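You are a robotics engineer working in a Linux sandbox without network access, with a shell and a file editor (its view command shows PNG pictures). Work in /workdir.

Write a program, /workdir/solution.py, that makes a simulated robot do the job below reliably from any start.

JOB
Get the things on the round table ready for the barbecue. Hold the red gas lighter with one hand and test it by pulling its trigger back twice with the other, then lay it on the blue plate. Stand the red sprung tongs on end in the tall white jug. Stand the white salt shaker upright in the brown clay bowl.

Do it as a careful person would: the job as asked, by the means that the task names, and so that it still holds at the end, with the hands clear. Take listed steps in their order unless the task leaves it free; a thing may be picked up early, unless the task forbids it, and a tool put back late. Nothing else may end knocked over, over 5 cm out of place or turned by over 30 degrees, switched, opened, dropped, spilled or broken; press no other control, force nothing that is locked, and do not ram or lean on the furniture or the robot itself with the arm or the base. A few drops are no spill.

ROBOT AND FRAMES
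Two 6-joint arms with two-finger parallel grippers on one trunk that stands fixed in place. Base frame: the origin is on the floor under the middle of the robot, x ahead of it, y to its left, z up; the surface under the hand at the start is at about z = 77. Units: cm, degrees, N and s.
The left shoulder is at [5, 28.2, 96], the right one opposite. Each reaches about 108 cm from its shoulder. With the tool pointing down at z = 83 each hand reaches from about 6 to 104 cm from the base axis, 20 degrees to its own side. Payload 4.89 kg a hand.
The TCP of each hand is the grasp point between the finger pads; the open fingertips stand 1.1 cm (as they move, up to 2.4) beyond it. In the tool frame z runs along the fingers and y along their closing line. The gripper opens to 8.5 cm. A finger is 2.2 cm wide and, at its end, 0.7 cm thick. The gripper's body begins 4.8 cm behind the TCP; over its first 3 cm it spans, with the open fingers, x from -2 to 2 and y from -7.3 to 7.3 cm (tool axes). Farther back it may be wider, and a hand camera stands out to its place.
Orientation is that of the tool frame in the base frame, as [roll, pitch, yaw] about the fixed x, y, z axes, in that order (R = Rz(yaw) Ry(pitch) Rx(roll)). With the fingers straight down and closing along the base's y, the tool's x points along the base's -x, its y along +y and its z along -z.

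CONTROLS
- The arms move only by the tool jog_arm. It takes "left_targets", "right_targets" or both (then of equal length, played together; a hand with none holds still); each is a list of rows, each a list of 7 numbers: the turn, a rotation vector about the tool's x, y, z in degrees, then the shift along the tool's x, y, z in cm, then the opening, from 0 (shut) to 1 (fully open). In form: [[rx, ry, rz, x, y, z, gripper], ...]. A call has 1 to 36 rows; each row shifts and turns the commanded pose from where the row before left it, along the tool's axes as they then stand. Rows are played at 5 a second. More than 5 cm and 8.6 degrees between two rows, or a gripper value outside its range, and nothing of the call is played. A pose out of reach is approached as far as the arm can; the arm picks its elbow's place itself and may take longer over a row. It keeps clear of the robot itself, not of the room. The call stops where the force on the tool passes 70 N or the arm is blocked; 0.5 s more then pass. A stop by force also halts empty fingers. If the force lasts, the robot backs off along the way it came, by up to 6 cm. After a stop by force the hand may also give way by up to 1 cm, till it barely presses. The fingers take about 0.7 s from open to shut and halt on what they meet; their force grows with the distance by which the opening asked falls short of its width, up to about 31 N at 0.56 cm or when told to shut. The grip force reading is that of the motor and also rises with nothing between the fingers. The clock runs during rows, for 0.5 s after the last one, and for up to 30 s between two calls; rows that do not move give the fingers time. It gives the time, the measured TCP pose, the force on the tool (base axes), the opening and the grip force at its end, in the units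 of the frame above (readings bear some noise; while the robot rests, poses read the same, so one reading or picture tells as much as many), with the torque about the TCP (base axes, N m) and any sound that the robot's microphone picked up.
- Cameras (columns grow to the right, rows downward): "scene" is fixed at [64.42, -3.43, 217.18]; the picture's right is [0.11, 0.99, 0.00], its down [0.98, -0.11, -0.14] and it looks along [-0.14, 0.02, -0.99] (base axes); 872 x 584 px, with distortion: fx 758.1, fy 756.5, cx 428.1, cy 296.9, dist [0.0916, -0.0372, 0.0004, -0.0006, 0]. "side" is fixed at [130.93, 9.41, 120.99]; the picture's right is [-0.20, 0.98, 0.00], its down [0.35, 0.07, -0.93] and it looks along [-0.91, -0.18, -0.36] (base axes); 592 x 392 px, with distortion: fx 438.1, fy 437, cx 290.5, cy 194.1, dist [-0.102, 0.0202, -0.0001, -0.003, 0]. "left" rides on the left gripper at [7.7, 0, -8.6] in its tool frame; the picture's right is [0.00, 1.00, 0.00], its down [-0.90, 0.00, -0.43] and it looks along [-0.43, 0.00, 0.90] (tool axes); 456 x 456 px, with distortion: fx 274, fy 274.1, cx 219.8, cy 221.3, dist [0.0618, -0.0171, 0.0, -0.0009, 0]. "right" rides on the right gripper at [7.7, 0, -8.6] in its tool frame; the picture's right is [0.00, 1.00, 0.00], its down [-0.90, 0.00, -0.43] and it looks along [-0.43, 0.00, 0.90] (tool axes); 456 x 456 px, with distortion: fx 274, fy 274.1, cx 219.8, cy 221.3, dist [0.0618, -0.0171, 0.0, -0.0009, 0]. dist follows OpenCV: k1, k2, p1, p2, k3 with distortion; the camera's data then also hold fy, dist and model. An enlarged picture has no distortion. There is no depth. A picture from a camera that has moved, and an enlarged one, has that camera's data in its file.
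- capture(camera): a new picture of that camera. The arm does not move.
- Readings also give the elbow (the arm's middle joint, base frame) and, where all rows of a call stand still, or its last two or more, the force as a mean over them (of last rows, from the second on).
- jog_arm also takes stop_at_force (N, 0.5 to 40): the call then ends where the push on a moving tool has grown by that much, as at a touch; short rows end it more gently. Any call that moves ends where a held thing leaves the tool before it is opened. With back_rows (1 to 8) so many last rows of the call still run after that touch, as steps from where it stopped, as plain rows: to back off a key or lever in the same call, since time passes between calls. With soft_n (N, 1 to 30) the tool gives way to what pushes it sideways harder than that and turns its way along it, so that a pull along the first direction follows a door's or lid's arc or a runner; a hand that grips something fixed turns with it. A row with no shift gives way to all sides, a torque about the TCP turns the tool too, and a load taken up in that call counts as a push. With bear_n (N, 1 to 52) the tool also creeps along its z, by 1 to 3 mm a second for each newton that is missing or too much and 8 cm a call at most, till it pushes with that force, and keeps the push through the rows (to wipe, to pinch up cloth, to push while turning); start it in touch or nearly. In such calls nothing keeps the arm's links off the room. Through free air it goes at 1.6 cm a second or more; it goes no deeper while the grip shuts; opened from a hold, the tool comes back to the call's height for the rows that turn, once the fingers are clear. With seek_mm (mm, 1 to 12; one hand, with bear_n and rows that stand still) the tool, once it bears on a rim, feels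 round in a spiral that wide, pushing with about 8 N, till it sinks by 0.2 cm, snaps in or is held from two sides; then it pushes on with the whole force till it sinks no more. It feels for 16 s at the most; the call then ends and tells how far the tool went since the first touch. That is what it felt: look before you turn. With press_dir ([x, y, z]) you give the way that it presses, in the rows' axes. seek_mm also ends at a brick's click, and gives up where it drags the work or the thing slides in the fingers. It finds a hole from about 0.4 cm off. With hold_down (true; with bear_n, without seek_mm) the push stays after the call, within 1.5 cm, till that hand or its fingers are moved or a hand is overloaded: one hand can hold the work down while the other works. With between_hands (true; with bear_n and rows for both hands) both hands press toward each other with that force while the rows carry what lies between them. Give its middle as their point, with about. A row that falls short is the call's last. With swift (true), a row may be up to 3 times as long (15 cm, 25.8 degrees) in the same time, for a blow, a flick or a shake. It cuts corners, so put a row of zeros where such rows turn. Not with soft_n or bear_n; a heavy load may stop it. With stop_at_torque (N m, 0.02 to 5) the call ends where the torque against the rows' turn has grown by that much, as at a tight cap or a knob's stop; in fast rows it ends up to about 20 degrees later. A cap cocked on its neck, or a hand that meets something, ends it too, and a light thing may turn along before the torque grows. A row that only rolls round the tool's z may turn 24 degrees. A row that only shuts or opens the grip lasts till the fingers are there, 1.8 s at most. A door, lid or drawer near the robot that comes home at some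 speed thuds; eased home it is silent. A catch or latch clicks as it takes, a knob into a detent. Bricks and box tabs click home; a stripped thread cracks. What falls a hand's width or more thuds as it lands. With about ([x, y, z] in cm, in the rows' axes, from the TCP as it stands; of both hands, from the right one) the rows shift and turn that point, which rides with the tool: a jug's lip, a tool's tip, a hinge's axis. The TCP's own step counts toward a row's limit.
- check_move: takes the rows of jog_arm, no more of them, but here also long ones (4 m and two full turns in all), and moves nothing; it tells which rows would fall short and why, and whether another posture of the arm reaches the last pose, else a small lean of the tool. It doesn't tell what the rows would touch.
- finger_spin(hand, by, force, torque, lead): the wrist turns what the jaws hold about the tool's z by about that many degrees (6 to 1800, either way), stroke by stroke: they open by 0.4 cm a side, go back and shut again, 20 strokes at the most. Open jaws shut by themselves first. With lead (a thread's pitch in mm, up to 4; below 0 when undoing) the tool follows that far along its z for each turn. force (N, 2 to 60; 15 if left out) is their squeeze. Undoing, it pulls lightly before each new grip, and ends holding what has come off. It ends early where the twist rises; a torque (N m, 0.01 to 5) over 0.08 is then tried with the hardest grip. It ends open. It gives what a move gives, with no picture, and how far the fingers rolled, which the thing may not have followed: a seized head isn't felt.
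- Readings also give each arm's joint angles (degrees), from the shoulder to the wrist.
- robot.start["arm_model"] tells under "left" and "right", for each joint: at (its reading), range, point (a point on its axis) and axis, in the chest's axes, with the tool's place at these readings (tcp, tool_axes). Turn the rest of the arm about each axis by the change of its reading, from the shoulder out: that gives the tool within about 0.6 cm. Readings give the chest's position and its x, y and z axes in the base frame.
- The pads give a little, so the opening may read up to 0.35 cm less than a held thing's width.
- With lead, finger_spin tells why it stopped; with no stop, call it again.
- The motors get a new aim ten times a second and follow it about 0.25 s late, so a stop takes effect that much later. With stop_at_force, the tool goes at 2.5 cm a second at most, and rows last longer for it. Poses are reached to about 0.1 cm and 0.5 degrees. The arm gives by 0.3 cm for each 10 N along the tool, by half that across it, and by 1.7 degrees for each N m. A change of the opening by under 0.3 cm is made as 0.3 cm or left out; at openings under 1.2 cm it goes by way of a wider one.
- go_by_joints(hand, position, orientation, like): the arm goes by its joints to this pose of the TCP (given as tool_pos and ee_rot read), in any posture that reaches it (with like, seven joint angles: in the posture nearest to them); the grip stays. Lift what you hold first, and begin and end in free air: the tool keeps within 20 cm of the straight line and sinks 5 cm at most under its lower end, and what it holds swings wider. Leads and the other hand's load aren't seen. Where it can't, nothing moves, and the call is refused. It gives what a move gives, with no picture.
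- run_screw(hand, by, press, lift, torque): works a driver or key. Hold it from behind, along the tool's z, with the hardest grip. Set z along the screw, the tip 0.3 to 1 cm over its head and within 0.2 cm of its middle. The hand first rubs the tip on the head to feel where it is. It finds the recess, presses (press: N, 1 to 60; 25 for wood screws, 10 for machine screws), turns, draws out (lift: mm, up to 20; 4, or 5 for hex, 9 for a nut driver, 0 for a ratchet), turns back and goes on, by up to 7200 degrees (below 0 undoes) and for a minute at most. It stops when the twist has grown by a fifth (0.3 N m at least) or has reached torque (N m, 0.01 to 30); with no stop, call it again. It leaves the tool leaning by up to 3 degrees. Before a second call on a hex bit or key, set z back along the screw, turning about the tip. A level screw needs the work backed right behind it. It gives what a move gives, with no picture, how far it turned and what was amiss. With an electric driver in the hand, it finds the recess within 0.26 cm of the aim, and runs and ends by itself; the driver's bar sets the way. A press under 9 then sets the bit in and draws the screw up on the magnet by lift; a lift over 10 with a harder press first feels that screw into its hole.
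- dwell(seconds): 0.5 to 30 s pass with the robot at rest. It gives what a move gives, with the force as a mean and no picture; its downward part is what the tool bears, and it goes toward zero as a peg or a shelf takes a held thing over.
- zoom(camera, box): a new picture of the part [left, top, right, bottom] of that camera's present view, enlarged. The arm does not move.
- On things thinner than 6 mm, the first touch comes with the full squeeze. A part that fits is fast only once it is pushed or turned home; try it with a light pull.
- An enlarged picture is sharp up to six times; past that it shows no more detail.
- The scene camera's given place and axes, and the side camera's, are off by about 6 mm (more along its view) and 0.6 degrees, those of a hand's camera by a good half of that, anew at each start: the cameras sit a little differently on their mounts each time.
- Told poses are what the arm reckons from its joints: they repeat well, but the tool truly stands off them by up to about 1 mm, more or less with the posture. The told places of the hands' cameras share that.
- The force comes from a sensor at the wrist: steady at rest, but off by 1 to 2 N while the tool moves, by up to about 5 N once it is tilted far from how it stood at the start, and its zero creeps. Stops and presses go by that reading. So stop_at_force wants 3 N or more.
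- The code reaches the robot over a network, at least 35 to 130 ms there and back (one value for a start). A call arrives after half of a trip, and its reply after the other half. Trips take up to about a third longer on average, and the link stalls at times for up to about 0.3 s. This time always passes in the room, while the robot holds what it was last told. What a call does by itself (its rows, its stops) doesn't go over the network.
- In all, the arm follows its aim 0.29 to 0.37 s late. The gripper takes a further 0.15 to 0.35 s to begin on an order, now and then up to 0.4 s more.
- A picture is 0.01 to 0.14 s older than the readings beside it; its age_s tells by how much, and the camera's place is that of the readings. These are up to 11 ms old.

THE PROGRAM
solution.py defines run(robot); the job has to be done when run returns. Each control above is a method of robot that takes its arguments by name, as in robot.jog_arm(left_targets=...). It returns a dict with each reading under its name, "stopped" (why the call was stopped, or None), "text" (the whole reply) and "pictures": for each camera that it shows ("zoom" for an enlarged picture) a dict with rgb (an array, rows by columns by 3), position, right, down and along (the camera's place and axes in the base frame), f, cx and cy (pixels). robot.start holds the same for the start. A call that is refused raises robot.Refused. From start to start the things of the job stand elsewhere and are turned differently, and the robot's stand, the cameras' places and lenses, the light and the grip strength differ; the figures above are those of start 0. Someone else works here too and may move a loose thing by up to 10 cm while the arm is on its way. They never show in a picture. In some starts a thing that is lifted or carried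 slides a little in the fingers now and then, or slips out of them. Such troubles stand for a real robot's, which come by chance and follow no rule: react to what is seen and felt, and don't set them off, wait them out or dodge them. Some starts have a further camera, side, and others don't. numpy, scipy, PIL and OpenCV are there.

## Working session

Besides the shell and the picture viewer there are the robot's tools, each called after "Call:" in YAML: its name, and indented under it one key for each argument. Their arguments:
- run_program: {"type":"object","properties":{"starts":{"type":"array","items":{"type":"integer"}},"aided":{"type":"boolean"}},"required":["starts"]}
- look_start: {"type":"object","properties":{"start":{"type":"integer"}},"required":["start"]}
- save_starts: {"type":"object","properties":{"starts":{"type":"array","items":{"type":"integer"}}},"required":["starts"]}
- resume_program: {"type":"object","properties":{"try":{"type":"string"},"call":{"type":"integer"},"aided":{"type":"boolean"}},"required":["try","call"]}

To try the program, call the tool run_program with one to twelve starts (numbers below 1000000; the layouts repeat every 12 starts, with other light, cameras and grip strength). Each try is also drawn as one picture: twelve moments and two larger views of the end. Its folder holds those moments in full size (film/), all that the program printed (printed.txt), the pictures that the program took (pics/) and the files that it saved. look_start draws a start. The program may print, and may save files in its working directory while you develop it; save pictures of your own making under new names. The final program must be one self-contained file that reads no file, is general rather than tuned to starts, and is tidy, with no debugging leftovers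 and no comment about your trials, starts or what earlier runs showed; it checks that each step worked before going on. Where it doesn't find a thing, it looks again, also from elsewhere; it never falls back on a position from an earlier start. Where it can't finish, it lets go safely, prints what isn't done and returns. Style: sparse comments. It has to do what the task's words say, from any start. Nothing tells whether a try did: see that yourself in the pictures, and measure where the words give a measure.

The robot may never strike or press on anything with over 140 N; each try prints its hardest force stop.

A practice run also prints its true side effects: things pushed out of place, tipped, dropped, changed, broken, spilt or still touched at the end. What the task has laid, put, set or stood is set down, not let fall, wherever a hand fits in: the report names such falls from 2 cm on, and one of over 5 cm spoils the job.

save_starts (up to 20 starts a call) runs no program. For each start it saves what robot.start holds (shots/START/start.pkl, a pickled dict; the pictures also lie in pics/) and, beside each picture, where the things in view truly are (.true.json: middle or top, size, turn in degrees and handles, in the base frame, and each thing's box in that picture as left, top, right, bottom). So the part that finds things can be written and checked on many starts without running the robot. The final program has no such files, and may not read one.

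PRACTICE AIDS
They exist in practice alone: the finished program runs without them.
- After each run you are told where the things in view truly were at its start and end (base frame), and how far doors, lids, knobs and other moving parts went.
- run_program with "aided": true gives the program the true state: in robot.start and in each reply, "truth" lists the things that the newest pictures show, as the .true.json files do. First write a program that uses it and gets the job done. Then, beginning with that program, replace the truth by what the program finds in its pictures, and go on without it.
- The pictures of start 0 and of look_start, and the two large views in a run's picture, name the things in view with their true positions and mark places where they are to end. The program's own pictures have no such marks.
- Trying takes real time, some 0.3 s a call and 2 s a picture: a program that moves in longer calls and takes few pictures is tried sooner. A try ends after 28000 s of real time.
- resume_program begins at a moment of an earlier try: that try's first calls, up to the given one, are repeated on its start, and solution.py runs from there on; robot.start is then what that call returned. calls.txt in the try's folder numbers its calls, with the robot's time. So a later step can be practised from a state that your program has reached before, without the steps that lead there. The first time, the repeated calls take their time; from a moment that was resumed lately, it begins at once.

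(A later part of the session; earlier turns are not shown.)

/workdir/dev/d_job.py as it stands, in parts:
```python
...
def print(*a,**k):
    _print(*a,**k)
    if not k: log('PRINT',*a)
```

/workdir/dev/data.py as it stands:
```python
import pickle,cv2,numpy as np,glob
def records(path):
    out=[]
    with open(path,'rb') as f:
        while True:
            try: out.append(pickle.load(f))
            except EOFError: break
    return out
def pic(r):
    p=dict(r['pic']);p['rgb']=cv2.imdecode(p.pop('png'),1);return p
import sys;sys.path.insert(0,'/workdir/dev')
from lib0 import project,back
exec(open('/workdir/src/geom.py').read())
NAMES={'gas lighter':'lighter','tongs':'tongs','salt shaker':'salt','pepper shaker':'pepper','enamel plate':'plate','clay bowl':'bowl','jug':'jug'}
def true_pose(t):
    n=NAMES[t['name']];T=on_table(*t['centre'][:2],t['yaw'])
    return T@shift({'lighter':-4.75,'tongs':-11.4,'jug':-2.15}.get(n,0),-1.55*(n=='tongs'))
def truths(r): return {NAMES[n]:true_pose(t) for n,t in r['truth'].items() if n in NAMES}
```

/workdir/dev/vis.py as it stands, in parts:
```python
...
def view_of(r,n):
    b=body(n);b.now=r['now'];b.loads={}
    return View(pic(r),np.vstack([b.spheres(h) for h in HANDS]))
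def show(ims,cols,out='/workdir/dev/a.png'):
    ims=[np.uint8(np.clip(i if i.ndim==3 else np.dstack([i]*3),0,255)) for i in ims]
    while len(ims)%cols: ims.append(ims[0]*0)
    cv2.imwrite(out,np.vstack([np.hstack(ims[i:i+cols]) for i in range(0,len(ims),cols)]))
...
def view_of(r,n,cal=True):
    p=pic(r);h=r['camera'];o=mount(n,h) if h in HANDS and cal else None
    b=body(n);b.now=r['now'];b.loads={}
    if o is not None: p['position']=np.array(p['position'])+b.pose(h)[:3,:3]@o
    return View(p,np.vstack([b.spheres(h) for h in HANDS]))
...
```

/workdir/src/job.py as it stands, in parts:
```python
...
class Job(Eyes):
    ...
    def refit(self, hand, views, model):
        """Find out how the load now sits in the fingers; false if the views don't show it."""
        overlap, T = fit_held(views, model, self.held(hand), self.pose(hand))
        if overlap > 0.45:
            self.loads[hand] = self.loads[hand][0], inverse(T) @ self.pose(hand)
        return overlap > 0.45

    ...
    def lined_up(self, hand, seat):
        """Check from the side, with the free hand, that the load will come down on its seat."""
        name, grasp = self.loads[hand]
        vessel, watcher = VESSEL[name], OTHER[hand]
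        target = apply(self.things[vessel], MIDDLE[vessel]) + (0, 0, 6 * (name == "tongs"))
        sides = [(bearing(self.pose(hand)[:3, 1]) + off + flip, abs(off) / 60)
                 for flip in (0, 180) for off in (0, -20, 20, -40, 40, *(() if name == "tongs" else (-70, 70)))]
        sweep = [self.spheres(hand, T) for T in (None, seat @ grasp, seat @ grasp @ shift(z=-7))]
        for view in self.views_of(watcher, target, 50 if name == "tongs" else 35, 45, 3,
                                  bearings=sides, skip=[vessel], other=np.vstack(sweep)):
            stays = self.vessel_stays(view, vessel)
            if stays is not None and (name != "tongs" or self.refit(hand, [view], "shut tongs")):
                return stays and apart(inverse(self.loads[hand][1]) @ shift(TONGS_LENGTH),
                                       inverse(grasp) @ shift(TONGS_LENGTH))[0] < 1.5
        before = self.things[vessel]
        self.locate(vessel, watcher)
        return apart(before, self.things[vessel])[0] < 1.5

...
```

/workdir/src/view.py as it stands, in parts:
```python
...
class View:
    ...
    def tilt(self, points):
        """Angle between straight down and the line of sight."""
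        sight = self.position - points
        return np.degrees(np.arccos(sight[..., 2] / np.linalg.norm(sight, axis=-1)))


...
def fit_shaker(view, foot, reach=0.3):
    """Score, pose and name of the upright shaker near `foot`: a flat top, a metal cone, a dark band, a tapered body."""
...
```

```bash
cd /workdir && f(){ grep -v "^spot" | sed 's/np.float64//g; s/array//g; s/stopped in row/row/' | cut -c1-150; }; grep -B7 -A6 "slipped" runs/015_start30/log.txt | head -16 | f; echo; grep -B3 -A2 "MOVED clay" runs/015_start25/log.txt | f; echo; for n in 20 21 22 23 24 25 26 28 29 30 31; do echo $n $(grep -E "^lower" runs/015_start$n/log.txt | sed 's/np.float64//g' | awk -F'[()]' '{print $3}') "|" $(grep "fit_held" runs/015_start$n/log.txt | sed "s/np.float64//g; s/array//g; s/fit_held//; s/[()',]//g;s/lighter/L/;s/shut tongs/T/"); done; grep -h "held gas" runs/015*/log.txt | awk -F'[][]' '{split($2,a," "); if (a[3]<0.6||a[3]>1.7||a[1]<4.2||a[1]>5.4) print}' | head
```

```text
plan ['tongs'] ('left', 15, 'behind') call 85 t 176.8 cpu 0.2
still_there ['left', 'tongs'] (True, 'tongs 0.4 -0.1 0') call 88 t 183.6 cpu 0.1
still_there ['left', 'tongs'] (True, 'tongs 0.3 -0.1 0') call 90 t 185.2 cpu 0.1
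   ** MOVED tongs [42.5, 20.2, 78.5] 95.0 -> [44.2, 20.3, 78.5] 87.0 0 call 93 jog_arm
   held tongs [ 10.45   1.34 -15.93] tilt 0 believed 0.0 z [77.0, 80.0] open 0.0 28.8 t 194.4 call 94
   heard thud call 94 -0.0
   stopped: row 12 (left hand): the held thing left the tool; the comma call 94
pick ['tongs'] SETBACK the tongs slipped out of the left hand call 94
PRINT Setback: the tongs slipped out of the left hand.
regroup []  call 98 t 202.3 cpu 0.1
plan ['tongs'] ('left', 5, 'ahead') call 104 t 212.0 cpu 0.2
still_there ['left', 'tongs'] (True, 'tongs 0.3 0.0 1') call 107 t 217.0 cpu 0.1
still_there ['left', 'tongs'] (True, 'tongs 0.3 -0.0 1') call 109 t 218.4 cpu 0.1
   ** MOVED tongs [42.8, 19.5, 78.5] 94.0 -> [44.4, 19.6, 78.5] 87.0 0 call 112 jog_arm
   held tongs [11.06 -0.21  1.5 ] tilt 0 believed 0.0 z [110.2, 113.2] open 1.27 33.6 t 231.1 call 113

still_there ['right', 'tongs'] (True, 'tongs 0.0 0.1 0') call 88 t 174.2 cpu 0.1
   ** MOVED tongs [63.5, 4.6, 78.5] 135.0 -> [64.6, 5.7, 78.5] 128.0 0 call 91 jog_arm
   held tongs [11.29 -0.26  1.89] tilt 8 believed 0.0 z [108.5, 115.1] open 1.33 27.4 t 185.0 call 92
   ** MOVED clay bowl [81.1, -6.6, 80.1] 80.0 -> [81.4, -6.5, 80.1] 77.0 0 call 92 jog_arm
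pick ['tongs']  call 92 t 185.0 cpu 2.1
   seat [0.22 0.82] [ 49.  65.  45. 165.  73. -12.]

20 0.51 0.07 -0.04 | L 0.83 [0.4 1. ] L 0.81 [0. 0.] L 0.8 [0.1 0. ] T 0.8 [0.3 1.5]
21 0.46 0.11 0.04 | L 0.8 [0.1 0.5] L 0.79 [0. 0.] L 0.8 [0.1 0.5] T 0.84 [0.1 0. ]
22 0.27 -0.08 0.01 | L 0.84 [0.5 3. ] L 0.83 [0. 0.] L 0.84 [0.1 0. ] T 0.86 [0.4 0. ]
23 0.37 0.17 0.04 | L 0.76 [0.1 0.5] L 0.73 [0. 0.5] L 0.74 [0. 0.] T 0.7 [0.4 4.5] T 0.74 [0.1 0.5]
24 0.5 -0.19 -0.01 | L 0.8 [0.1 1. ] L 0.84 [0. 0.5] L 0.81 [0. 0.5] T 0.79 [0.3 0.5]
25 1.34 0.11 0.02 | L 0.79 [0.5 3.5] L 0.8 [0. 0.5] L 0.81 [0. 0.5] T 0.87 [1.3 7.5] T 0.87 [0.1 0. ]
26 0.66 0.08 0.05 | L 0.8 [0.1 0. ] L 0.8 [0.1 0. ] L 0.81 [0.1 0.5] T 0.75 [0.3 1. ]
28 0.41 0.06 0.01 | L 0.75 [0. 1.] L 0.76 [0.2 1.5] L 0.74 [0. 0.5] T 0.79 [0.6 0.5]
29 0.34 0.02 -0.01 | L 0.82 [0.1 1. ] L 0.8 [0.1 0.5] L 0.79 [0.2 1. ] T 0.8 [0.2 0. ]
30 0.57 -0.22 0.02 | L 0.78 [0.3 1. ] L 0.8 [0.1 0. ] L 0.78 [0. 0.5] T 0.71 [0.3 0.5]
31 0.54 0.11 0.0 | L 0.82 [0.1 1.5] L 0.84 [0.2 1.5] L 0.84 [0.1 0. ] T 0.86 [0.1 1. ]
   held gas lighter [5.04 0.04 0.51] tilt 2 believed 0.0 z [81.7, 84.6] open 2.6 27.6 t 114.8 call 50
   held gas lighter [5.03 0.08 0.52] tilt 2 believed 0.0 z [81.7, 84.6] open 2.6 27.4 t 118.7 call 51
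   held gas lighter [5.04 0.05 0.5 ] tilt 3 believed 0.0 z [81.6, 84.7] open 2.6 27.7 t 119.7 call 53
   held gas lighter [5.01 0.16 0.51] tilt 3 believed 0.0 z [79.0, 82.0] open 2.6 27.5 t 121.5 call 54
   held gas lighter [5.07 0.12 0.54] tilt 3 believed 0.0 z [78.4, 81.4] open 2.6 27.6 t 123.3 call 55
   held gas lighter [5.06 0.12 0.55] tilt 3 believed 0.0 z [78.4, 81.4] open 2.6 27.6 t 124.4 call 56
```

```bash
cd /workdir && cat > /tmp/c.py <<'E'
exec(open('/workdir/dev/vis.py').read())
ims=[]
for n in range(1,13):
    for r in records(f'runs/008_start{n}/data.pkl'):
        h=r['camera']
        if h in r['loads'] and r['loads'][h][0]=='salt':
            v=view_of(r,n);c=np.array(r['truth']['salt shaker']['centre'])-(0,0,3.83)
            ds=np.arange(-4,4.6,.25);s=np.array([fit_shaker(v,c-(0,0,d),0.36)[0] for d in ds]);i=s.argmax()
            print(n,r['call'],'tilt',round(float(v.tilt(c+(0,0,7)))),'best',ds[i],s[i].round(2),'other',s[abs(ds-ds[i])>1].max().round(2),end=' | ')
            if len(ims)<n: ims.append(cv2.resize(pic(r)['rgb'][...,::-1],(228,228)))
    print()
show(ims,6)
E
python3 /tmp/c.py
```

```text
1 82 tilt 63 best 0.25 0.46 other 0.43 | 1 85 tilt 62 best -1.0 0.65 other 0.26 | 1 89 tilt 63 best 4.0 0.59 other 0.58 | 
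2 82 tilt 78 best 0.0 0.98 other 0.34 | 2 85 tilt 79 best -0.25 1.1 other 0.13 | 2 89 tilt 78 best 0.0 0.96 other 0.13 | 
3 83 tilt 75 best 0.0 0.74 other 0.47 | 3 86 tilt 75 best 0.0 0.9 other 0.34 | 3 90 tilt 76 best 0.0 0.89 other 0.4 | 
4 105 tilt 61 best 0.0 0.7 other 0.44 | 4 108 tilt 60 best -1.5 0.52 other 0.41 | 4 112 tilt 61 best 0.0 0.53 other 0.51 | 
5 82 tilt 46 best 4.5 0.38 other 0.2 | 5 85 tilt 45 best 2.0 0.32 other 0.22 | 5 89 tilt 46 best 1.75 0.34 other 0.21 | 
6 82 tilt 69 best 0.25 0.73 other 0.28 | 6 101 tilt 72 best 4.5 0.26 other 0.24 | 6 120 tilt 71 best 0.75 0.49 other 0.26 | 
7 82 tilt 77 best 0.0 0.52 other 0.19 | 7 85 tilt 77 best 0.0 0.93 other 0.13 | 7 89 tilt 78 best 0.0 0.77 other 0.23 | 
8 90 tilt 89 best 0.0 0.86 other 0.2 | 8 93 tilt 89 best 0.0 0.81 other 0.09 | 8 97 tilt 89 best 0.0 1.02 other 0.37 | 
9 82 tilt 86 best 0.25 0.68 other 0.35 | 9 85 tilt 85 best 0.0 0.99 other 0.82 | 9 89 tilt 86 best 0.0 0.86 other 0.33 | 
10 84 tilt 89 best 3.0 0.32 other 0.28 | 10 87 tilt 89 best 0.0 1.03 other 0.23 | 10 91 tilt 89 best 0.0 0.81 other 0.42 | 
11 99 tilt 79 best 0.0 0.7 other 0.26 | 11 102 tilt 79 best 0.0 0.87 other 0.23 | 11 106 tilt 79 best 0.0 0.94 other 0.43 | 
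12 82 tilt 44 best 0.25 0.73 other 0.21 | 12 85 tilt 43 best 0.25 0.53 other 0.44 | 12 89 tilt 43 best 0.25 0.99 other 0.77 | 
```

View /workdir/dev/a.png

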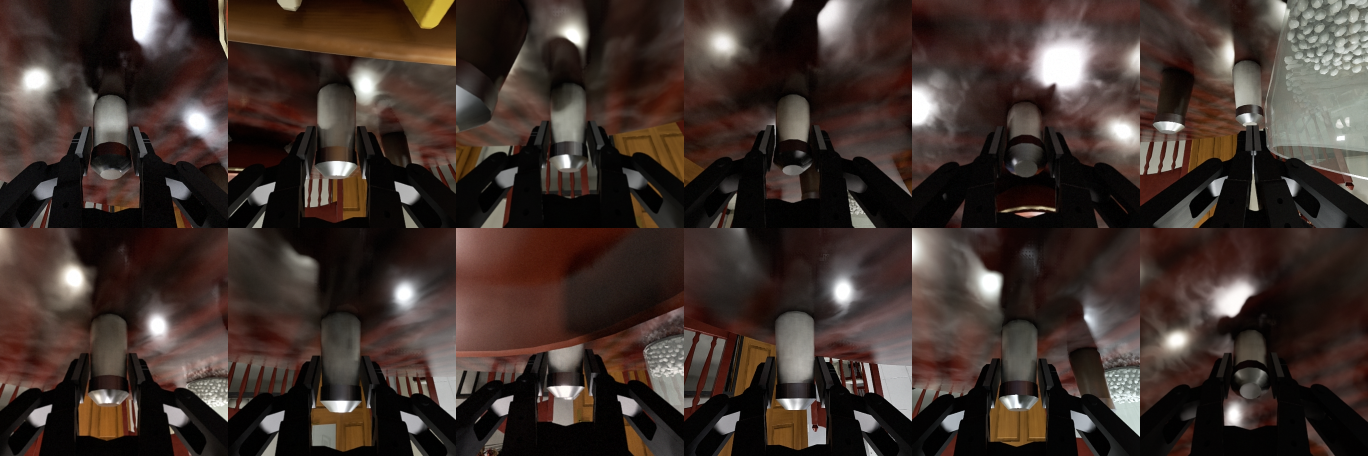

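```bash
cd /workdir && wc -l src/*.py && cat src/job.py
```

```text
  234 src/body.py
  150 src/eyes.py
  180 src/geom.py
  355 src/job.py
  333 src/view.py
 1252 total


# ---------------------------------------------------------------- the job

def low_grasp(x, lean, camera_ahead=False):
    """Fingertips just over the table, on either side of a lying thing."""
    return shift(x, 0, 0.3 + 1.1 * np.sin(np.radians(lean))) @ pointing(lean, camera_ahead) @ shift(z=-2.4)


# Costs and tool poses in the thing's frame. The lighter is held beside its trigger, where a pull can't swivel it.
GRASPS = {
    "lighter": [(abs(lean - 30) / 40, low_grasp(min(lean / 25, 1.2), lean)) for lean in (0, 10, 20, 30, 40)],
    "tongs": [(abs(lean - 25) / 40, low_grasp(7.8, lean, ahead)) for lean in (5, 15, 25, 35, 45) for ahead in (False, True)],
    "salt": [(lean / 60, shift(z=5.2) @ pointing(lean, ahead) @ shift(z=-0.8))
             for lean in (0, 15, 30, 40, 47, 54, 62) for ahead in (False, True) if ahead or lean <= 30],
}
OPENING = {"lighter": 5.4, "tongs": 6.2, "salt": 6.5}
VESSEL = {"lighter": "plate", "tongs": "jug", "salt": "bowl"}
SEAT = {"lighter": shift(-4.5, 0, PLATE_FLOOR),
        "tongs": shift(1.1, 0, JUG_FLOOR + 0.3) @ turn("y", 82) @ shift(-TONGS_LENGTH, 0, -1.5),
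        "salt": shift(z=BOWL_FLOOR)}
RISE = {"lighter": 4.5, "tongs": 18.5, "salt": 8}
CARRY = {"lighter": 7, "tongs": 36, "salt": 10}
PULLS, ATTEMPTS = 2, 7


def least_room(room, poses, enough=-np.inf):
    least = AMPLE
    for T in poses:
        least = min(least, room(T))
        if least <= enough:
            break
    return least


def poke_for(grasp):
    """The steepest tool pose, in the lighter's frame, with shut fingertips on the trigger and clear of the holder."""
    holder = moved(grasp, hand_spheres(2.6))
    for lean in range(15, 55, 5):
        poke = shift(*TRIGGER + (0.2, 0, 0)) @ pointing(-lean, True) @ shift(-1.1, 0, -2.4)
        if sphere_gap(moved(shift(z=-0.5) @ poke, hand_spheres(0))[FINGER_SPHERES:], holder) > 1.5:
            return poke
    raise Setback("the holding hand covers the trigger")


def over(poke):
    return shift(z=9) @ poke @ shift(z=-3)


class Job(Eyes):
    def __init__(self, robot):
        super().__init__(robot)
        self.tried = []

    def pulls(self):
        return self.heard.count("click")

    def resting(self, hand):
        return self.spheres(hand, self.rest_pose(hand))

    def held(self, hand):
        return self.pose(hand) @ inverse(self.loads[hand][1])

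    # choosing

    def seats_in_vessel(self, name):
        return [(0, on_table(*self.things[VESSEL[name]][:2, 3], yaw) @ SEAT[name]) for yaw in range(0, 360, 10)]

    def seats_on_table(self, name):
        """Free places, those in reach of both hands first."""
        posts, seats = np.vstack([self.posts([name]), self.clutter]), []
        for x, y, yaw in itertools.product(range(32, 90, 7), range(-49, 50, 7), range(0, 360, 30)):
            seat = on_table(x, y, yaw) @ shift(-MIDDLE[name][0])
            shape = moved(seat, SPHERES[name])
            if within(shape, self.table, RADIUS["table"] - 5).all() and post_gap(shape, posts) > 4:
                seats.append((np.hypot(x - 55, y) / 30, seat))
        return sorted(seats, key=lambda seat: seat[0])

    def best_seat(self, hand, name, grasp, seats, start):
        """Merit, room and pose of the seat that is best reached with this grasp from the tool pose `start`."""
        arm = self.arms[hand]
        room = self.gauge(hand, OPENING[name], skip=[name], load=False, other=self.resting(OTHER[hand]))
        here, best = arm.joints(start), (-np.inf, -np.inf, None)
        for cost, seat in seats:
            T = seat @ grasp
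            q = arm.joints(T)
            if q is not None:
                travel = abs(q - (q if here is None else here))
                cost += travel[3:].sum() / 300 + 3 * (travel[5] > 180)
                if AMPLE - cost > best[0]:
                    least = least_room(room, (T, shift(z=RISE[name]) @ T, T @ shift(z=-7)), max(best[0] + cost, 0))
                    if least > 0 and least - cost > best[0]:
                        best = least - cost, least, seat
        return best

    def plan(self, name):
        """The hand and grasp with most room, both where the thing is and where it goes."""
        best, seats = (-np.inf, None, None), self.seats_in_vessel(name)
        for hand in HANDS:
            room = self.gauge(hand, OPENING[name], skip=[name], other=self.resting(OTHER[hand]))
            base = self.arms[hand].base

            def rated(grasp):
                T = self.things[name] @ grasp
                least = least_room(room, (T @ shift(z=-back) for back in (0, 4.5, 9)), 0)
                cost = np.linalg.norm((T @ shift(z=-10))[:2, 3] - base[:2]) / 200
                cost += sum(0.6 for by, old in self.tried if by == hand and np.less(apart(T, old), (2, 25)).all())
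                return least - cost if least > 0 else -np.inf

            for cost, grasp in GRASPS[name]:
                if name == "salt":
                    grasp = max((turn("z", yaw) @ grasp for yaw in range(0, 360, 10)), key=rated)
                merit = rated(grasp)
                if 0.8 * merit + 0.2 * AMPLE - cost > best[0]:
                    there = max(self.best_seat(hand, name, grasp, seats, self.things[name] @ grasp)[0], -6)
                    merit = 0.8 * min(merit, there) + 0.2 * max(merit, there) - cost
                    if merit > best[0]:
                        best = merit, hand, grasp
        if best[1] is None:
            raise Setback(f"neither hand can get at the {name}")
        return best[1:]

    def station(self, hand):
        """Where to hold the lighter so that the other hand reaches its trigger."""
        arm, grasp, room = self.arms[hand], self.loads[hand][1], self.gauge(hand)
        poke, best = poke_for(grasp), (-np.inf, None)
        for x, y, z, yaw in itertools.product((42, 52, 62), (0, -10, 10, -20, 20), (84, 88, 94, 102), (0, -25, 25)):
            T = shift(x, y, z) @ turn("z", 90 * arm.mirror[1] + yaw)
            cost = (z - 84) / 15 + abs(yaw) / 100 + np.linalg.norm((T - self.pose(hand))[:2, 3]) / 60
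            least = least_room(room, [T @ grasp]) if AMPLE - cost > best[0] else 0
            if least > 0 and least - cost > best[0]:
                holder = np.vstack(arm.spheres(arm.joints(T @ grasp)))
                least = min(least, least_room(self.gauge(OTHER[hand], other=holder), (T @ poke, T @ over(poke))))
                if least > 0 and least - cost > best[0]:
                    best = least - cost, T @ grasp
        if best[1] is None:
            raise Setback("there is no room to test the lighter")
        return best[1]

    # checking

    def still_there(self, hand, name):
        """Refine a thing's pose from right before it; false if it has gone."""
        view, T = self.view(hand), self.things[name]
        score, seen = fit_shaker(view, T[:3, 3], 0.9)[:2] if name == "salt" else fit_lying(view, name, T)
        if score < (0.72 if name == "salt" else SURE[name]) or np.less((1.2, 8), apart(seen, T)).any():
            return False
        self.things[name] = seen
        return True

    def refit(self, hand, views, model):
        """Find out how the load now sits in the fingers; false if the views don't show it."""
        overlap, T = fit_held(views, model, self.held(hand), self.pose(hand))
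        if overlap > 0.45:
            self.loads[hand] = self.loads[hand][0], inverse(T) @ self.pose(hand)
        return overlap > 0.45

    def vessel_stays(self, view, vessel):
        """Whether the vessel is where it was, or None if the view doesn't show it."""
        T = self.spot(view, vessel, self.things[vessel][:3, 3], 13)[1]
        if T is None:
            return None
        stays = bool(apart(T, self.things[vessel])[0] < 1.5)
        if not stays:
            self.notice(vessel, T)
        return stays

    def lined_up(self, hand, seat):
        """Check from the side, with the free hand, that the load will come down on its seat."""
        name, grasp = self.loads[hand]
        vessel, watcher = VESSEL[name], OTHER[hand]
        target = apply(self.things[vessel], MIDDLE[vessel]) + (0, 0, 6 * (name == "tongs"))
        sides = [(bearing(self.pose(hand)[:3, 1]) + off + flip, abs(off) / 60)
                 for flip in (0, 180) for off in (0, -20, 20, -40, 40, *(() if name == "tongs" else (-70, 70)))]
        sweep = [self.spheres(hand, T) for T in (None, seat @ grasp, seat @ grasp @ shift(z=-7))]
        for view in self.views_of(watcher, target, 50 if name == "tongs" else 35, 45, 3,
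                                  bearings=sides, skip=[vessel], other=np.vstack(sweep)):
            stays = self.vessel_stays(view, vessel)
            if stays is not None and (name != "tongs" or self.refit(hand, [view], "shut tongs")):
                return stays and apart(inverse(self.loads[hand][1]) @ shift(TONGS_LENGTH),
                                       inverse(grasp) @ shift(TONGS_LENGTH))[0] < 1.5
        before = self.things[vessel]
        self.locate(vessel, watcher)
        return apart(before, self.things[vessel])[0] < 1.5

    def in_place(self, name):
        vessel = VESSEL[name]
        hand = self.nearest_hands(vessel)[0]
        self.make_room(hand)
        target = apply(self.things[vessel], MIDDLE[vessel])
        for view in self.views_of(hand, target, 25, 38, 3, skip=[name, vessel, "standing tongs"]):
            if self.vessel_stays(view, vessel) is None:
                continue
            T = self.things[vessel]
            if name == "lighter":
                seen = self.spot(view, name, T[:3, 3], 10)[1]
                done = seen is not None and within(apply(seen, (4.5, 0, 0)), T[:3, 3], 3.5)
            elif name == "tongs":
                mouth = grid(T[:3, 3], 4, 0.2, TABLE + JUG_HEIGHT)
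                done = (view.sample(view.red, mouth)[within(mouth, T[:3, 3], 4.2)] > 1).mean() > 0.04
            else:
                done = any(score > SURE[name] for score, _, _ in find_shakers(view, T[:3, 3], 3, BOWL_FLOOR))
            if done:
                return True
        return False

    # acting

    def lift(self, hand, height):
        T = self.pose(hand)
        if T[2, 3] < TABLE + height:
            self.slide(hand, self.within_reach(hand, shift(z=TABLE + height - T[2, 3]) @ T), 1.5)

    def pick(self, name):
        self.locate(VESSEL[name])
        self.locate(name, self.plan(name)[0] if name in self.things else None)
        if name == "tongs":
            self.things.pop("standing tongs", None)
        hand, grasp = self.plan(name)
        self.tried.append((hand, self.things[name] @ grasp))
        self.make_room(hand)
        self.grip(hand, OPENING[name])
        for move, back in ((self.go, 9), (self.slide, 4.5)):
            move(hand, self.things[name] @ grasp @ shift(z=-back))
            if not self.still_there(hand, name):
                raise Setback(f"lost sight of the {name} on the way there")
        goal = self.things[name] @ grasp
        self.slide(hand, goal @ shift(z=-4))
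        self.feel(hand, goal, 5, 0.4)
        if apart(self.pose(hand), goal)[0] > 0.7:
            raise Setback(f"the fingers met something on their way to the {name}")
        self.grip(hand, 0)
        if not WIDTH[name][0] < self.opening(hand) < WIDTH[name][1]:
            raise Setback(f"the fingers missed the {name}")
        self.loads[hand] = name, inverse(self.things[name]) @ self.pose(hand)
        self.lift(hand, CARRY[name])
        return hand

    def test(self, hand):
        poker = OTHER[hand]
        self.go(hand, self.station(hand))
        self.grip(poker, 0)
        for _ in range(PULLS + 2):
            self.go(poker, self.held(hand) @ over(poke_for(self.loads[hand][1])))
            if self.pulls() >= PULLS:
                break
            if not self.refit(hand, [self.view(poker), self.view(hand)], "lighter"):
                raise Setback("the lighter can't be made out in the hand")
            lighter, poke = self.held(hand), poke_for(self.loads[hand][1])
            self.slide(poker, lighter @ shift(z=1.2) @ poke, 2)
            stroke = [lighter @ shift(z=z) @ poke for z in (*np.linspace(1.1, -1.5, 27), -1.5)]
            self.play(poker, stroke, stop_at_force=5.5, back_rows=1)
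            self.slide(poker, lighter @ over(poke), 2)
        if self.pulls() < PULLS:
            raise Setback("the trigger doesn't click")
        self.refit(hand, [self.view(poker), self.view(hand)], "lighter")
        self.park(poker)
        self.grip(poker, FULL_OPEN)

    def lower(self, hand, goal):
        """Let the load down till it bears, as a second push confirms; tells how far over the goal that was."""
        if self.pose(hand)[2, 3] > goal[2, 3] + 2:
            self.feel(hand, shift(z=2) @ goal, 4, 0.5)
        for _ in range(4):
            before = self.pose(hand)[2, 3]
            if not self.feel(hand, shift(z=-2.5) @ goal, 3.5, 0.15) or before - self.pose(hand)[2, 3] < 0.4:
                break
        return self.pose(hand)[2, 3] - goal[2, 3]

    def release(self, hand):
        name, seat, T = self.loads[hand][0], self.held(hand), self.pose(hand)
        del self.loads[hand]
        self.things[name] = seat
        self.grip(hand, OPENING[name])
        self.slide(hand, T @ shift(z=-7), 1.5)
        self.lift(hand, self.pose(hand)[2, 3] - TABLE + 6)
        self.grip(hand, FULL_OPEN)

    def place(self, hand):
        name = self.loads[hand][0]
        for _ in range(6):
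            seat = self.best_seat(hand, *self.loads[hand], self.seats_in_vessel(name), self.pose(hand))[2]
            if seat is None:
                raise Setback(f"the {hand} hand can't reach the {VESSEL[name]} with this grasp")
            hover = shift(z=RISE[name]) @ seat @ self.loads[hand][1]
            if apart(hover, self.pose(hand))[0] > 8:
                self.make_room(hand)
            self.go(hand, hover)
            if not self.lined_up(hand, seat):
                continue
            goal = seat @ self.loads[hand][1]
            self.slide(hand, shift(z=RISE[name]) @ goal)
            if -2 < self.lower(hand, goal) < 2.5 and self.vessel_stays(self.view(OTHER[hand]), VESSEL[name]) is not False:
                self.release(hand)
                if name == "tongs":
                    self.things["standing tongs"] = self.things["jug"]
                    del self.things[name]
                return
            self.slide(hand, shift(z=RISE[name]) @ goal, 1.5)
        raise Setback(f"the {name} won't go into place")

    def put_aside(self, hand):
        name, grasp = self.loads[hand]
        self.lift(hand, CARRY[name])
        nominal = grasp
        if name != "salt":
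            nominal = min((usual for _, usual in GRASPS[name]), key=lambda usual: apart(usual, grasp)[1])
        seat = self.best_seat(hand, name, nominal, self.seats_on_table(name), self.pose(hand))[2]
        if seat is None:
            raise Setback(f"there is no free place for the {name}")
        self.go(hand, self.within_reach(hand, shift(z=RISE[name]) @ seat @ nominal))
        self.lower(hand, seat @ nominal)
        self.release(hand)
        self.things[name] = seat

    def regroup(self):
        """Empty the hands and bring them clear of everything."""
        for hand in sorted(HANDS, key=lambda hand: hand in self.loads):
            try:
                if hand in self.loads:
                    self.put_aside(hand)
                elif self.pose(hand)[2, 3] < TABLE + 22:
                    if self.asked[hand] == 0 and self.opening(hand) > 0.5:
                        self.grip(hand, min(self.opening(hand) + 2.5, FULL_OPEN))
                    self.slide(hand, self.within_reach(hand, self.pose(hand) @ shift(z=-7)), 2)
                self.park(hand)
                self.grip(hand, FULL_OPEN)
            except Setback as setback:
                print(f"While clearing up: {setback}.")

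    def bring(self, name):
        for attempt in range(ATTEMPTS):
            try:
                if not self.loads:
                    hand = self.pick(name)
                    if name == "lighter" and self.pulls() < PULLS and attempt < ATTEMPTS - 1:
                        self.test(hand)
                    self.place(hand)
                    if self.in_place(name):
                        return True
                    print(f"The {name} isn't seen in place.")
            except Setback as setback:
                print(f"Setback: {setback}.")
            self.regroup()
        return False


def run(robot):
    job = Job(robot)
    job.survey()
    undone = [f"putting the {name} in place" for name in VESSEL if not job.bring(name)]
    if job.pulls() < PULLS:
        undone.insert(0, "testing the lighter")
    job.regroup()
    print("Not done: " + ", ".join(undone) + "." if undone else "All done.")
```

```bash
cd /workdir && cat src/geom.py src/body.py
```

```text
"""Barbecue table: test the lighter and lay it on the plate, stand the tongs in the jug, the salt in the bowl.

Units are cm, degrees and N. Poses are 4 x 4 matrices in the base frame.
"""
import itertools

import cv2
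import numpy as np
from scipy.optimize import minimize
from scipy.spatial.transform import Rotation

TABLE = 77.0
HANDS = ("right", "left")
OTHER = {"right": "left", "left": "right"}
FULL_OPEN = 8.5


# ---------------------------------------------------------------- poses

def shift(x=0.0, y=0.0, z=0.0):
    T = np.eye(4)
    T[:3, 3] = x, y, z
    return T


def turn(axis, degrees):
    i = "xyz".index(axis)
    j, k = (i + 1) % 3, (i + 2) % 3
    c, s = np.cos(np.radians(degrees)), np.sin(np.radians(degrees))
    T = np.eye(4)
    T[j, j], T[j, k], T[k, j], T[k, k] = c, -s, s, c
    return T


def inverse(T):
    return np.linalg.inv(T)


def apply(T, points):
    return np.asarray(points, float) @ T[:3, :3].T + T[:3, 3]


def on_table(x, y, yaw=0.0):
    return shift(x, y, TABLE) @ turn("z", yaw)


def heading(T):
    return np.degrees(np.arctan2(T[1, 0], T[0, 0]))


def bearing(vector):
    return np.degrees(np.arctan2(vector[1], vector[0]))


def apart(A, B):
    """Distance and angle between two poses."""
    cos = (np.trace(A[:3, :3].T @ B[:3, :3]) - 1) / 2
    return np.linalg.norm(A[:3, 3] - B[:3, 3]), np.degrees(np.arccos(np.clip(cos, -1, 1)))


def straight(A, B, step=4.0, angle=7.5):
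    """Poses along the straight way from A to B, without A."""
    d, a = apart(A, B)
    n = int(max(1, np.ceil(d / step), np.ceil(a / angle)))
    vec = Rotation.from_matrix(A[:3, :3].T @ B[:3, :3]).as_rotvec()
    parts = np.arange(1, n + 1)[:, None] / n
    out = np.tile(np.eye(4), (n, 1, 1))
    out[:, :3, :3] = A[:3, :3] @ Rotation.from_rotvec(parts * vec).as_matrix()
    out[:, :3, 3] = A[:3, 3] + parts * (B[:3, 3] - A[:3, 3])
    return list(out)


def pointing(lean, camera_ahead=False):
    """Tool pointing down and leaning toward +x, with its camera on the -x side unless ahead."""
    return turn("y", 180 - lean) @ turn("z", 180 * camera_ahead)


def chain(a, b, radius, n):
    return [(*p, radius) for p in np.linspace(a, b, n)]


def moved(T, spheres):
    return np.column_stack([apply(T, spheres[:, :3]), spheres[:, 3]])


def sphere_gap(a, b):
    return (np.linalg.norm(a[:, None, :3] - b[None, :, :3], axis=2) - a[:, None, 3] - b[None, :, 3]).min()


def post_gap(spheres, posts):
    """Least gap between spheres (x, y, z, r) and upright cylinders (x, y, top, r)."""
    if not len(posts):
        return np.inf
    side = np.hypot(spheres[:, None, 0] - posts[:, 0], spheres[:, None, 1] - posts[:, 1]) - posts[:, 3]
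    above = spheres[:, None, 2] - posts[:, 2]
    gap = np.hypot(np.maximum(side, 0), np.maximum(above, 0)) + np.minimum(np.maximum(side, above), 0)
    return (gap - spheres[:, None, 3]).min()


# ---------------------------------------------------------------- the robot's build

UPPER_ARM, FOREARM, WRIST_OFFSET, WRIST, HAND_LENGTH = 42.5, 39.2, 13.4, 10.0, 24.2
JOINT_RANGE = np.array([[-170, 170], [-95, 112], [4, 164], [-66, 273], [10, 170], [-175, 175]])
STAND = np.array([(0, y, 80, 18) for y in range(-45, 46, 10)] + [(-4, 0, 200, 5)], float)
FINGER_SPHERES = 12


def finger_reach(opening):
    return np.interp(opening, [2.6, 4.3, 6.0, 8.5], [2.4, 2.2, 1.9, 1.1])


def hand_spheres(opening):
    tip, y = finger_reach(opening), opening / 2
    knuckle = np.array([0, 4.7 + 0.12 * opening, tip - 9.0 - 0.13 * opening])
    pads = [(x, s * (y + out), tip - back, r) for s in (-1, 1) for x in (-0.5, 0.5)
            for out, back, r in ((0.35, 0.6, 0.6), (0.65, 1.9, 0.75), (0.7, 3.2, 0.8))]
    links = [p for s in (-1, 1) for p in chain((0, s * (y + 1.4), tip - 5.3), knuckle * (1, s, 1), 1.9, 3)]
    body = chain((0, -2, -7), (0, 2, -7), 2.3, 3) + chain((0, 0, -11.7), (0, 0, -26), 4.1, 6)
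    box = [(-4.4, y, z, 1.5) for y in (-0.7, 0.7) for z in (-9.3, -11.3)]
    camera = [(8.3, 0, -10.3, 2.3), (5.3, 0, -12.2, 1.2)]
    return np.array(pads + links + body + box + camera)


class Arm:
    """Kinematics of one arm, elbow up; the left arm is the right one's mirror image."""

    def __init__(self, hand, start):
        self.mirror = np.array([1, 1 if hand == "right" else -1, 1])
        self.base = np.add(start["chest position"], start["arm_model"][hand]["point"][0])

    def joints(self, T):
        x, y, z = T[:3, :3].T * self.mirror * self.mirror[:, None]
        w = (T[:3, 3] - self.base) * self.mirror - HAND_LENGTH * z
        radius = np.hypot(w[0], w[1])
        if radius < WRIST_OFFSET + 6:
            return None
        pan = np.arctan2(w[1], w[0]) - np.arcsin(WRIST_OFFSET / radius)
        ahead, inward = np.array([np.cos(pan), np.sin(pan), 0]), np.array([-np.sin(pan), np.cos(pan), 0])
        pitch = np.arctan2(z @ ahead, -z[2])
        link = np.cos(pitch) * ahead + (0, 0, np.sin(pitch))
        w = w - WRIST * link
        cos = ((w @ ahead) ** 2 + w[2] ** 2 - UPPER_ARM ** 2 - FOREARM ** 2) / (2 * UPPER_ARM * FOREARM)
        if abs(cos) > 1:
            return None
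        elbow = np.arccos(cos)
        lift = np.arctan2(w @ ahead, w[2]) - np.arctan2(FOREARM * np.sin(elbow), UPPER_ARM + FOREARM * cos)
        roll = np.arctan2(link @ y, -link @ x)
        return np.degrees([pan, lift, elbow, lift + elbow + pitch, np.arccos(z @ inward), roll])

    def frames(self, q):
        shoulder = turn("z", q[0]) @ turn("y", q[1])
        elbow = shoulder @ shift(z=UPPER_ARM) @ turn("y", q[2])
        wrist = elbow @ shift(z=FOREARM) @ turn("y", -q[3]) @ shift(y=WRIST_OFFSET)
        tool = wrist @ shift(x=WRIST) @ turn("x", 90 - q[4]) @ pointing(0) @ turn("z", q[5]) @ shift(z=HAND_LENGTH)
        flip = np.diag([*self.mirror, 1])
        return [shift(*self.base) @ flip @ T for T in (shoulder, elbow, wrist, tool @ flip)]

    def pose(self, q):
        return self.frames(q)[3]

    LINKS = [np.array(chain((0, 2, 0), (0, 15, 0), 6.5, 3) + chain((0, 13.8, 7), (0, 13.8, 36), 5.2, 8)),
             np.array(chain((0, 2, 0), (0, 15, 0), 6.3, 4) + chain((0, 0.7, 6), (0, 0.7, 34), 4.1, 9)),
             np.array(chain((0, -14.5, 0), (0, -3, 0), 4.4, 4) + chain((-2, 0, 0), (7, 0, 0), 4.4, 4))]

    def spheres(self, q):
        """Upper arm, forearm and wrist."""
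        return [moved(T, link) for T, link in zip(self.frames(q), self.LINKS)]

    @staticmethod
    def slack(q):
        """Room to the joints' ends, 4 degrees counting as 1 cm."""
        return min((q - JOINT_RANGE[:, 0]).min(), (JOINT_RANGE[:, 1] - q).min()) / 4

    def by_joints(self, A, B):
        qa, qb = self.joints(A), self.joints(B)
        if qa is None or qb is None:
            return None
        fine = [self.pose(q) for q in np.linspace(qa, qb, 9)]
        n = max(len(straight(a, b, 1, 2)) for a, b in zip(fine, fine[1:])) * 8 // 4 + 1
        return [self.pose(q) for q in np.linspace(qa, qb, n + 1)[1:]]


# ---------------------------------------------------------------- the things

TRIGGER = np.array([2.05, 0, 2.93])
TONGS_LENGTH = 24.5
JUG_FLOOR, JUG_HEIGHT = 0.4, 16.0
BOWL_FLOOR, BOWL_HEIGHT = 0.5, 6.1
PLATE_FLOOR, PLATE_HEIGHT = 1.0, 2.3
RADIUS = {"table": 55.0, "plate": 10.8, "bowl": 7.2, "jug": 5.1}
HEIGHT = {"table": 0.0, "plate": PLATE_HEIGHT, "bowl": BOWL_HEIGHT, "jug": JUG_HEIGHT}
WIDTH = {"lighter": (2.0, 3.0), "tongs": (0.7, 2.2), "salt": (3.0, 4.2)}


def ring(radius, top, thickness, n):
    return [(radius * np.cos(a), radius * np.sin(a), top, thickness) for a in np.arange(n) * 2 * np.pi / n]


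# A thing's origin is under it. Lighter: x from the middle of its body along the wand.
# Tongs: x from the start of the red sleeves to the tips. Jug: x toward the handle.
SPHERES = {
    "lighter": np.array(chain((-3.3, 0, 1.1), (3.3, 0, 1.1), 1.5, 5) + chain((5.5, 0, 1.1), (13.5, 0, 1.1), 0.7, 7)),
    "tongs": np.array([p for s in (-1, 1) for p in chain((-2.7, 0, 1.5), (23.5, s * 3.3, 1.5), 1.0, 16)]),
    "salt": np.array(chain((0, 0, 1.8), (0, 0, 6.0), 1.9, 4)),
}
SPHERES["pepper"] = SPHERES["salt"]
POSTS = {
    "plate": np.array(ring(10.2, PLATE_HEIGHT, 0.9, 40) + [(0, 0, 0.8, 10)]),
    "bowl": np.array(ring(6.9, BOWL_HEIGHT, 0.7, 36) + ring(5.6, 3.3, 0.8, 20) + [(0, 0, 1, 5)]),
    "jug": np.array(ring(4.7, JUG_HEIGHT, 0.6, 28) + chain((6, 0, 14), (8.7, 0, 14), 1.0, 3)),
    "standing tongs": np.array([(0, 0, 28.5, 6.5)]),
}


def posts_of(name, T):
    if name in POSTS:
        return moved(T, POSTS[name])
    spheres = moved(T, SPHERES[name])
    spheres[:, 2] += spheres[:, 3]
    return spheres


# ---------------------------------------------------------------- moving

AMPLE = 2.5


class Setback(Exception):
    """A step went otherwise than planned; the scene has to be looked at afresh."""


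class Body:
    """The two arms, what they hold and what they must keep clear of."""

    def __init__(self, robot):
        self.robot, self.now = robot, robot.start
        self.arms = {hand: Arm(hand, robot.start) for hand in HANDS}
        self.asked = dict.fromkeys(HANDS, FULL_OPEN)
        self.loads = {}
        self.things = {}
        self.clutter = np.zeros((0, 4))
        self.heard = ""

    def pose(self, hand):
        T = shift(*self.now[hand + "_tool_pos"])
        T[:3, :3] = Rotation.from_euler("xyz", self.now[hand + "_ee_rot"], degrees=True).as_matrix()
        return T

    def opening(self, hand):
        return self.now[hand + "_opening"]

    def spheres(self, hand, T=None, load=True):
        if T is None:
            T, q = self.pose(hand), np.delete(self.now[hand + "_joint angles"], 2)
        else:
            q = self.arms[hand].joints(T)
        parts = self.arms[hand].spheres(q) + [moved(T, hand_spheres(self.opening(hand)))]
        if load and hand in self.loads:
            name, grasp = self.loads[hand]
            parts.append(moved(T @ inverse(grasp), SPHERES[name]))
        return np.vstack(parts)

    def posts(self, skip=()):
        held = [name for name, _ in self.loads.values()]
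        return np.vstack([STAND] + [posts_of(name, T) for name, T in self.things.items() if name not in (*skip, *held)])

    def gauge(self, hand, opening=None, skip=(), load=True, other=None):
        """A function that tells how much room, in cm, the arm has at a pose."""
        arm, posts = self.arms[hand], self.posts(skip)
        shape = hand_spheres(self.opening(hand) if opening is None else opening)
        cargo = np.zeros((0, 4))
        if load and hand in self.loads:
            name, grasp = self.loads[hand]
            cargo = moved(inverse(grasp), SPHERES[name])
        other = self.spheres(OTHER[hand]) if other is None else other

        def room(T):
            q = arm.joints(T)
            if q is None:
                return -np.inf
            upper, fore, wrist = arm.spheres(q)
            tool = moved(T, np.vstack([shape, cargo]))
            every = np.vstack([tool, upper[3:], fore, wrist])
            low = every[:, 2] - every[:, 3] - TABLE
            low[:FINGER_SPHERES] += AMPLE
            near = every[low < posts[len(STAND):, 2].max(initial=TABLE) - TABLE + 2 * AMPLE + 2]
            return min(arm.slack(q), low.min(), 80 - (abs(every[:, 1]) + every[:, 3]).max(),
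                       post_gap(every, STAND), post_gap(near, posts) if len(near) else np.inf,
                       sphere_gap(every, other), sphere_gap(tool, upper), sphere_gap(tool, fore[:-2]) + 1,
                       max(post_gap(every, self.clutter), 0.2))
        return room

    def within_reach(self, hand, T):
        """The pose, drawn toward the arm's base as far as the elbow needs."""
        arm = self.arms[hand]
        inward = (arm.base - T[:3, 3]) * (1, 1, 0)
        for distance in np.arange(0, 40, 0.5):
            drawn = shift(*inward * distance / np.linalg.norm(inward)) @ T
            q = arm.joints(drawn)
            if q is not None and q[2] > 14:
                return drawn
        return T

    def ways(self, hand, start, goal):
        """Ways from start to goal, the low and direct ones first."""
        arm = self.arms[hand]

        def raised(T, z):
            return self.within_reach(hand, shift(z=z - T[2, 3]) @ T) if z > T[2, 3] else T

        low = min(start[2, 3], goal[2, 3])
        stops = [[start, goal]]
        stops += [[raised(start, z), raised(goal, z)] for z in low + np.array([3, 6, 10, 15, 21, 28, 36, 45])]
        random = np.random.default_rng(0)
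        for _ in range(40):
            a, b = (raised(T, low + random.uniform(0, 35)) for T in (start, goal))
            qa, qb = arm.joints(a), arm.joints(b)
            if qa is not None and qb is not None:
                q = qa + (qb - qa) * random.uniform(0, 1, 6) + random.uniform(-1, 1, 6) * (25, 25, 20, 20, 20, 0)
                stops.append([a, arm.pose(q), b])
        for points in stops:
            for link in (straight, arm.by_joints):
                legs = [link(a, b) for a, b in zip(points, points[1:])]
                if all(legs):
                    yield (straight(start, points[0]) if points[0] is not start else []) + sum(legs, []) + \
                        (straight(points[-1], goal) if points[-1] is not goal else [])

    def route(self, hand, goal):
        room, start, arm = self.gauge(hand), self.pose(hand), self.arms[hand]
        at_start, at_goal = room(start), room(goal)
        if at_goal < 0:
            return None
        upright = None
        if hand in self.loads and self.loads[hand][0] == "salt":
            upright = inverse(self.loads[hand][1])[:3, 2]
            least = min(start[2, :3] @ upright, goal[2, :3] @ upright) - 0.1
        best, best_path = -np.inf, None
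        for path in self.ways(hand, start, goal):
            worst, last = np.inf, arm.joints(start)
            for T in path:
                q = arm.joints(T)
                if q is None or (last is not None and abs(q - last).max() > 30) or worst <= best:
                    break
                if upright is not None and T[2, :3] @ upright < least:
                    break
                need = min(AMPLE, at_start + 0.1 * sum(apart(T, start)), at_goal + 0.1 * sum(apart(T, goal)))
                worst, last = min(worst, room(T) - need), q
            else:
                if worst > best:
                    best, best_path = worst, path
                if best > -0.3:
                    break
        return best_path if best > -1.8 else None

    def play(self, hand, path, **options):
        """Move through the poses; tells why the arm stopped short, if it did."""
        for first in range(0, len(path), 36):
            rows, last = [], self.pose(hand)
            for T in path[first:first + 36]:
                for part in straight(last, T, 4.9, 8.5):
                    step, last = inverse(last) @ part, part
                    vec = Rotation.from_matrix(step[:3, :3]).as_rotvec(degrees=True)
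                    rows.append([*map(float, vec), *map(float, step[:3, 3]), self.asked[hand] / FULL_OPEN])
            for i in range(0, len(rows), 36):
                self.jog(hand, rows[i:i + 36], **options)
                if self.now["stopped"]:
                    return self.now["stopped"]
        return None

    def jog(self, hand, rows, **options):
        try:
            self.now = self.robot.jog_arm(**{hand + "_targets": rows}, **options)
        except self.robot.Refused as refusal:
            raise Setback(f"a move was refused: {refusal}") from refusal
        self.heard += str(self.now.get("heard") or "")
        for holder, (name, _) in list(self.loads.items()):
            if self.opening(holder) < WIDTH[name][0] / 2:
                del self.loads[holder]
                self.things.pop(name, None)
                raise Setback(f"the {name} slipped out of the {holder} hand")

    def follow(self, hand, path):
        stopped = self.play(hand, path)
        if stopped:
            raise Setback(f"the {hand} arm was held up: {stopped}")
        distance, angle = apart(self.pose(hand), path[-1])
        if distance > 1.5 or angle > 6:
            raise Setback(f"the {hand} arm fell short of its aim")

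    def slide(self, hand, goal, step=3.0):
        self.follow(hand, straight(self.pose(hand), goal, step))

    def go(self, hand, goal):
        distance, angle = apart(self.pose(hand), goal)
        if distance < 0.3 and angle < 1.5:
            return
        path = self.route(hand, goal)
        if path is None:
            raise Setback(f"no clear way for the {hand} arm")
        self.follow(hand, path)

    def feel(self, hand, goal, force=4.0, step=0.25):
        """Move slowly toward the goal; tells whether something was touched on the way."""
        return bool(self.play(hand, straight(self.pose(hand), goal, step), stop_at_force=force))

    def grip(self, hand, opening):
        self.asked[hand] = float(opening)
        self.jog(hand, [[0, 0, 0, 0, 0, 0, self.asked[hand] / FULL_OPEN]])

    def rest_pose(self, hand):
        return shift(38, self.arms[hand].base[1], 114) @ pointing(0)

    def park(self, hand):
        self.go(hand, self.rest_pose(hand))
```

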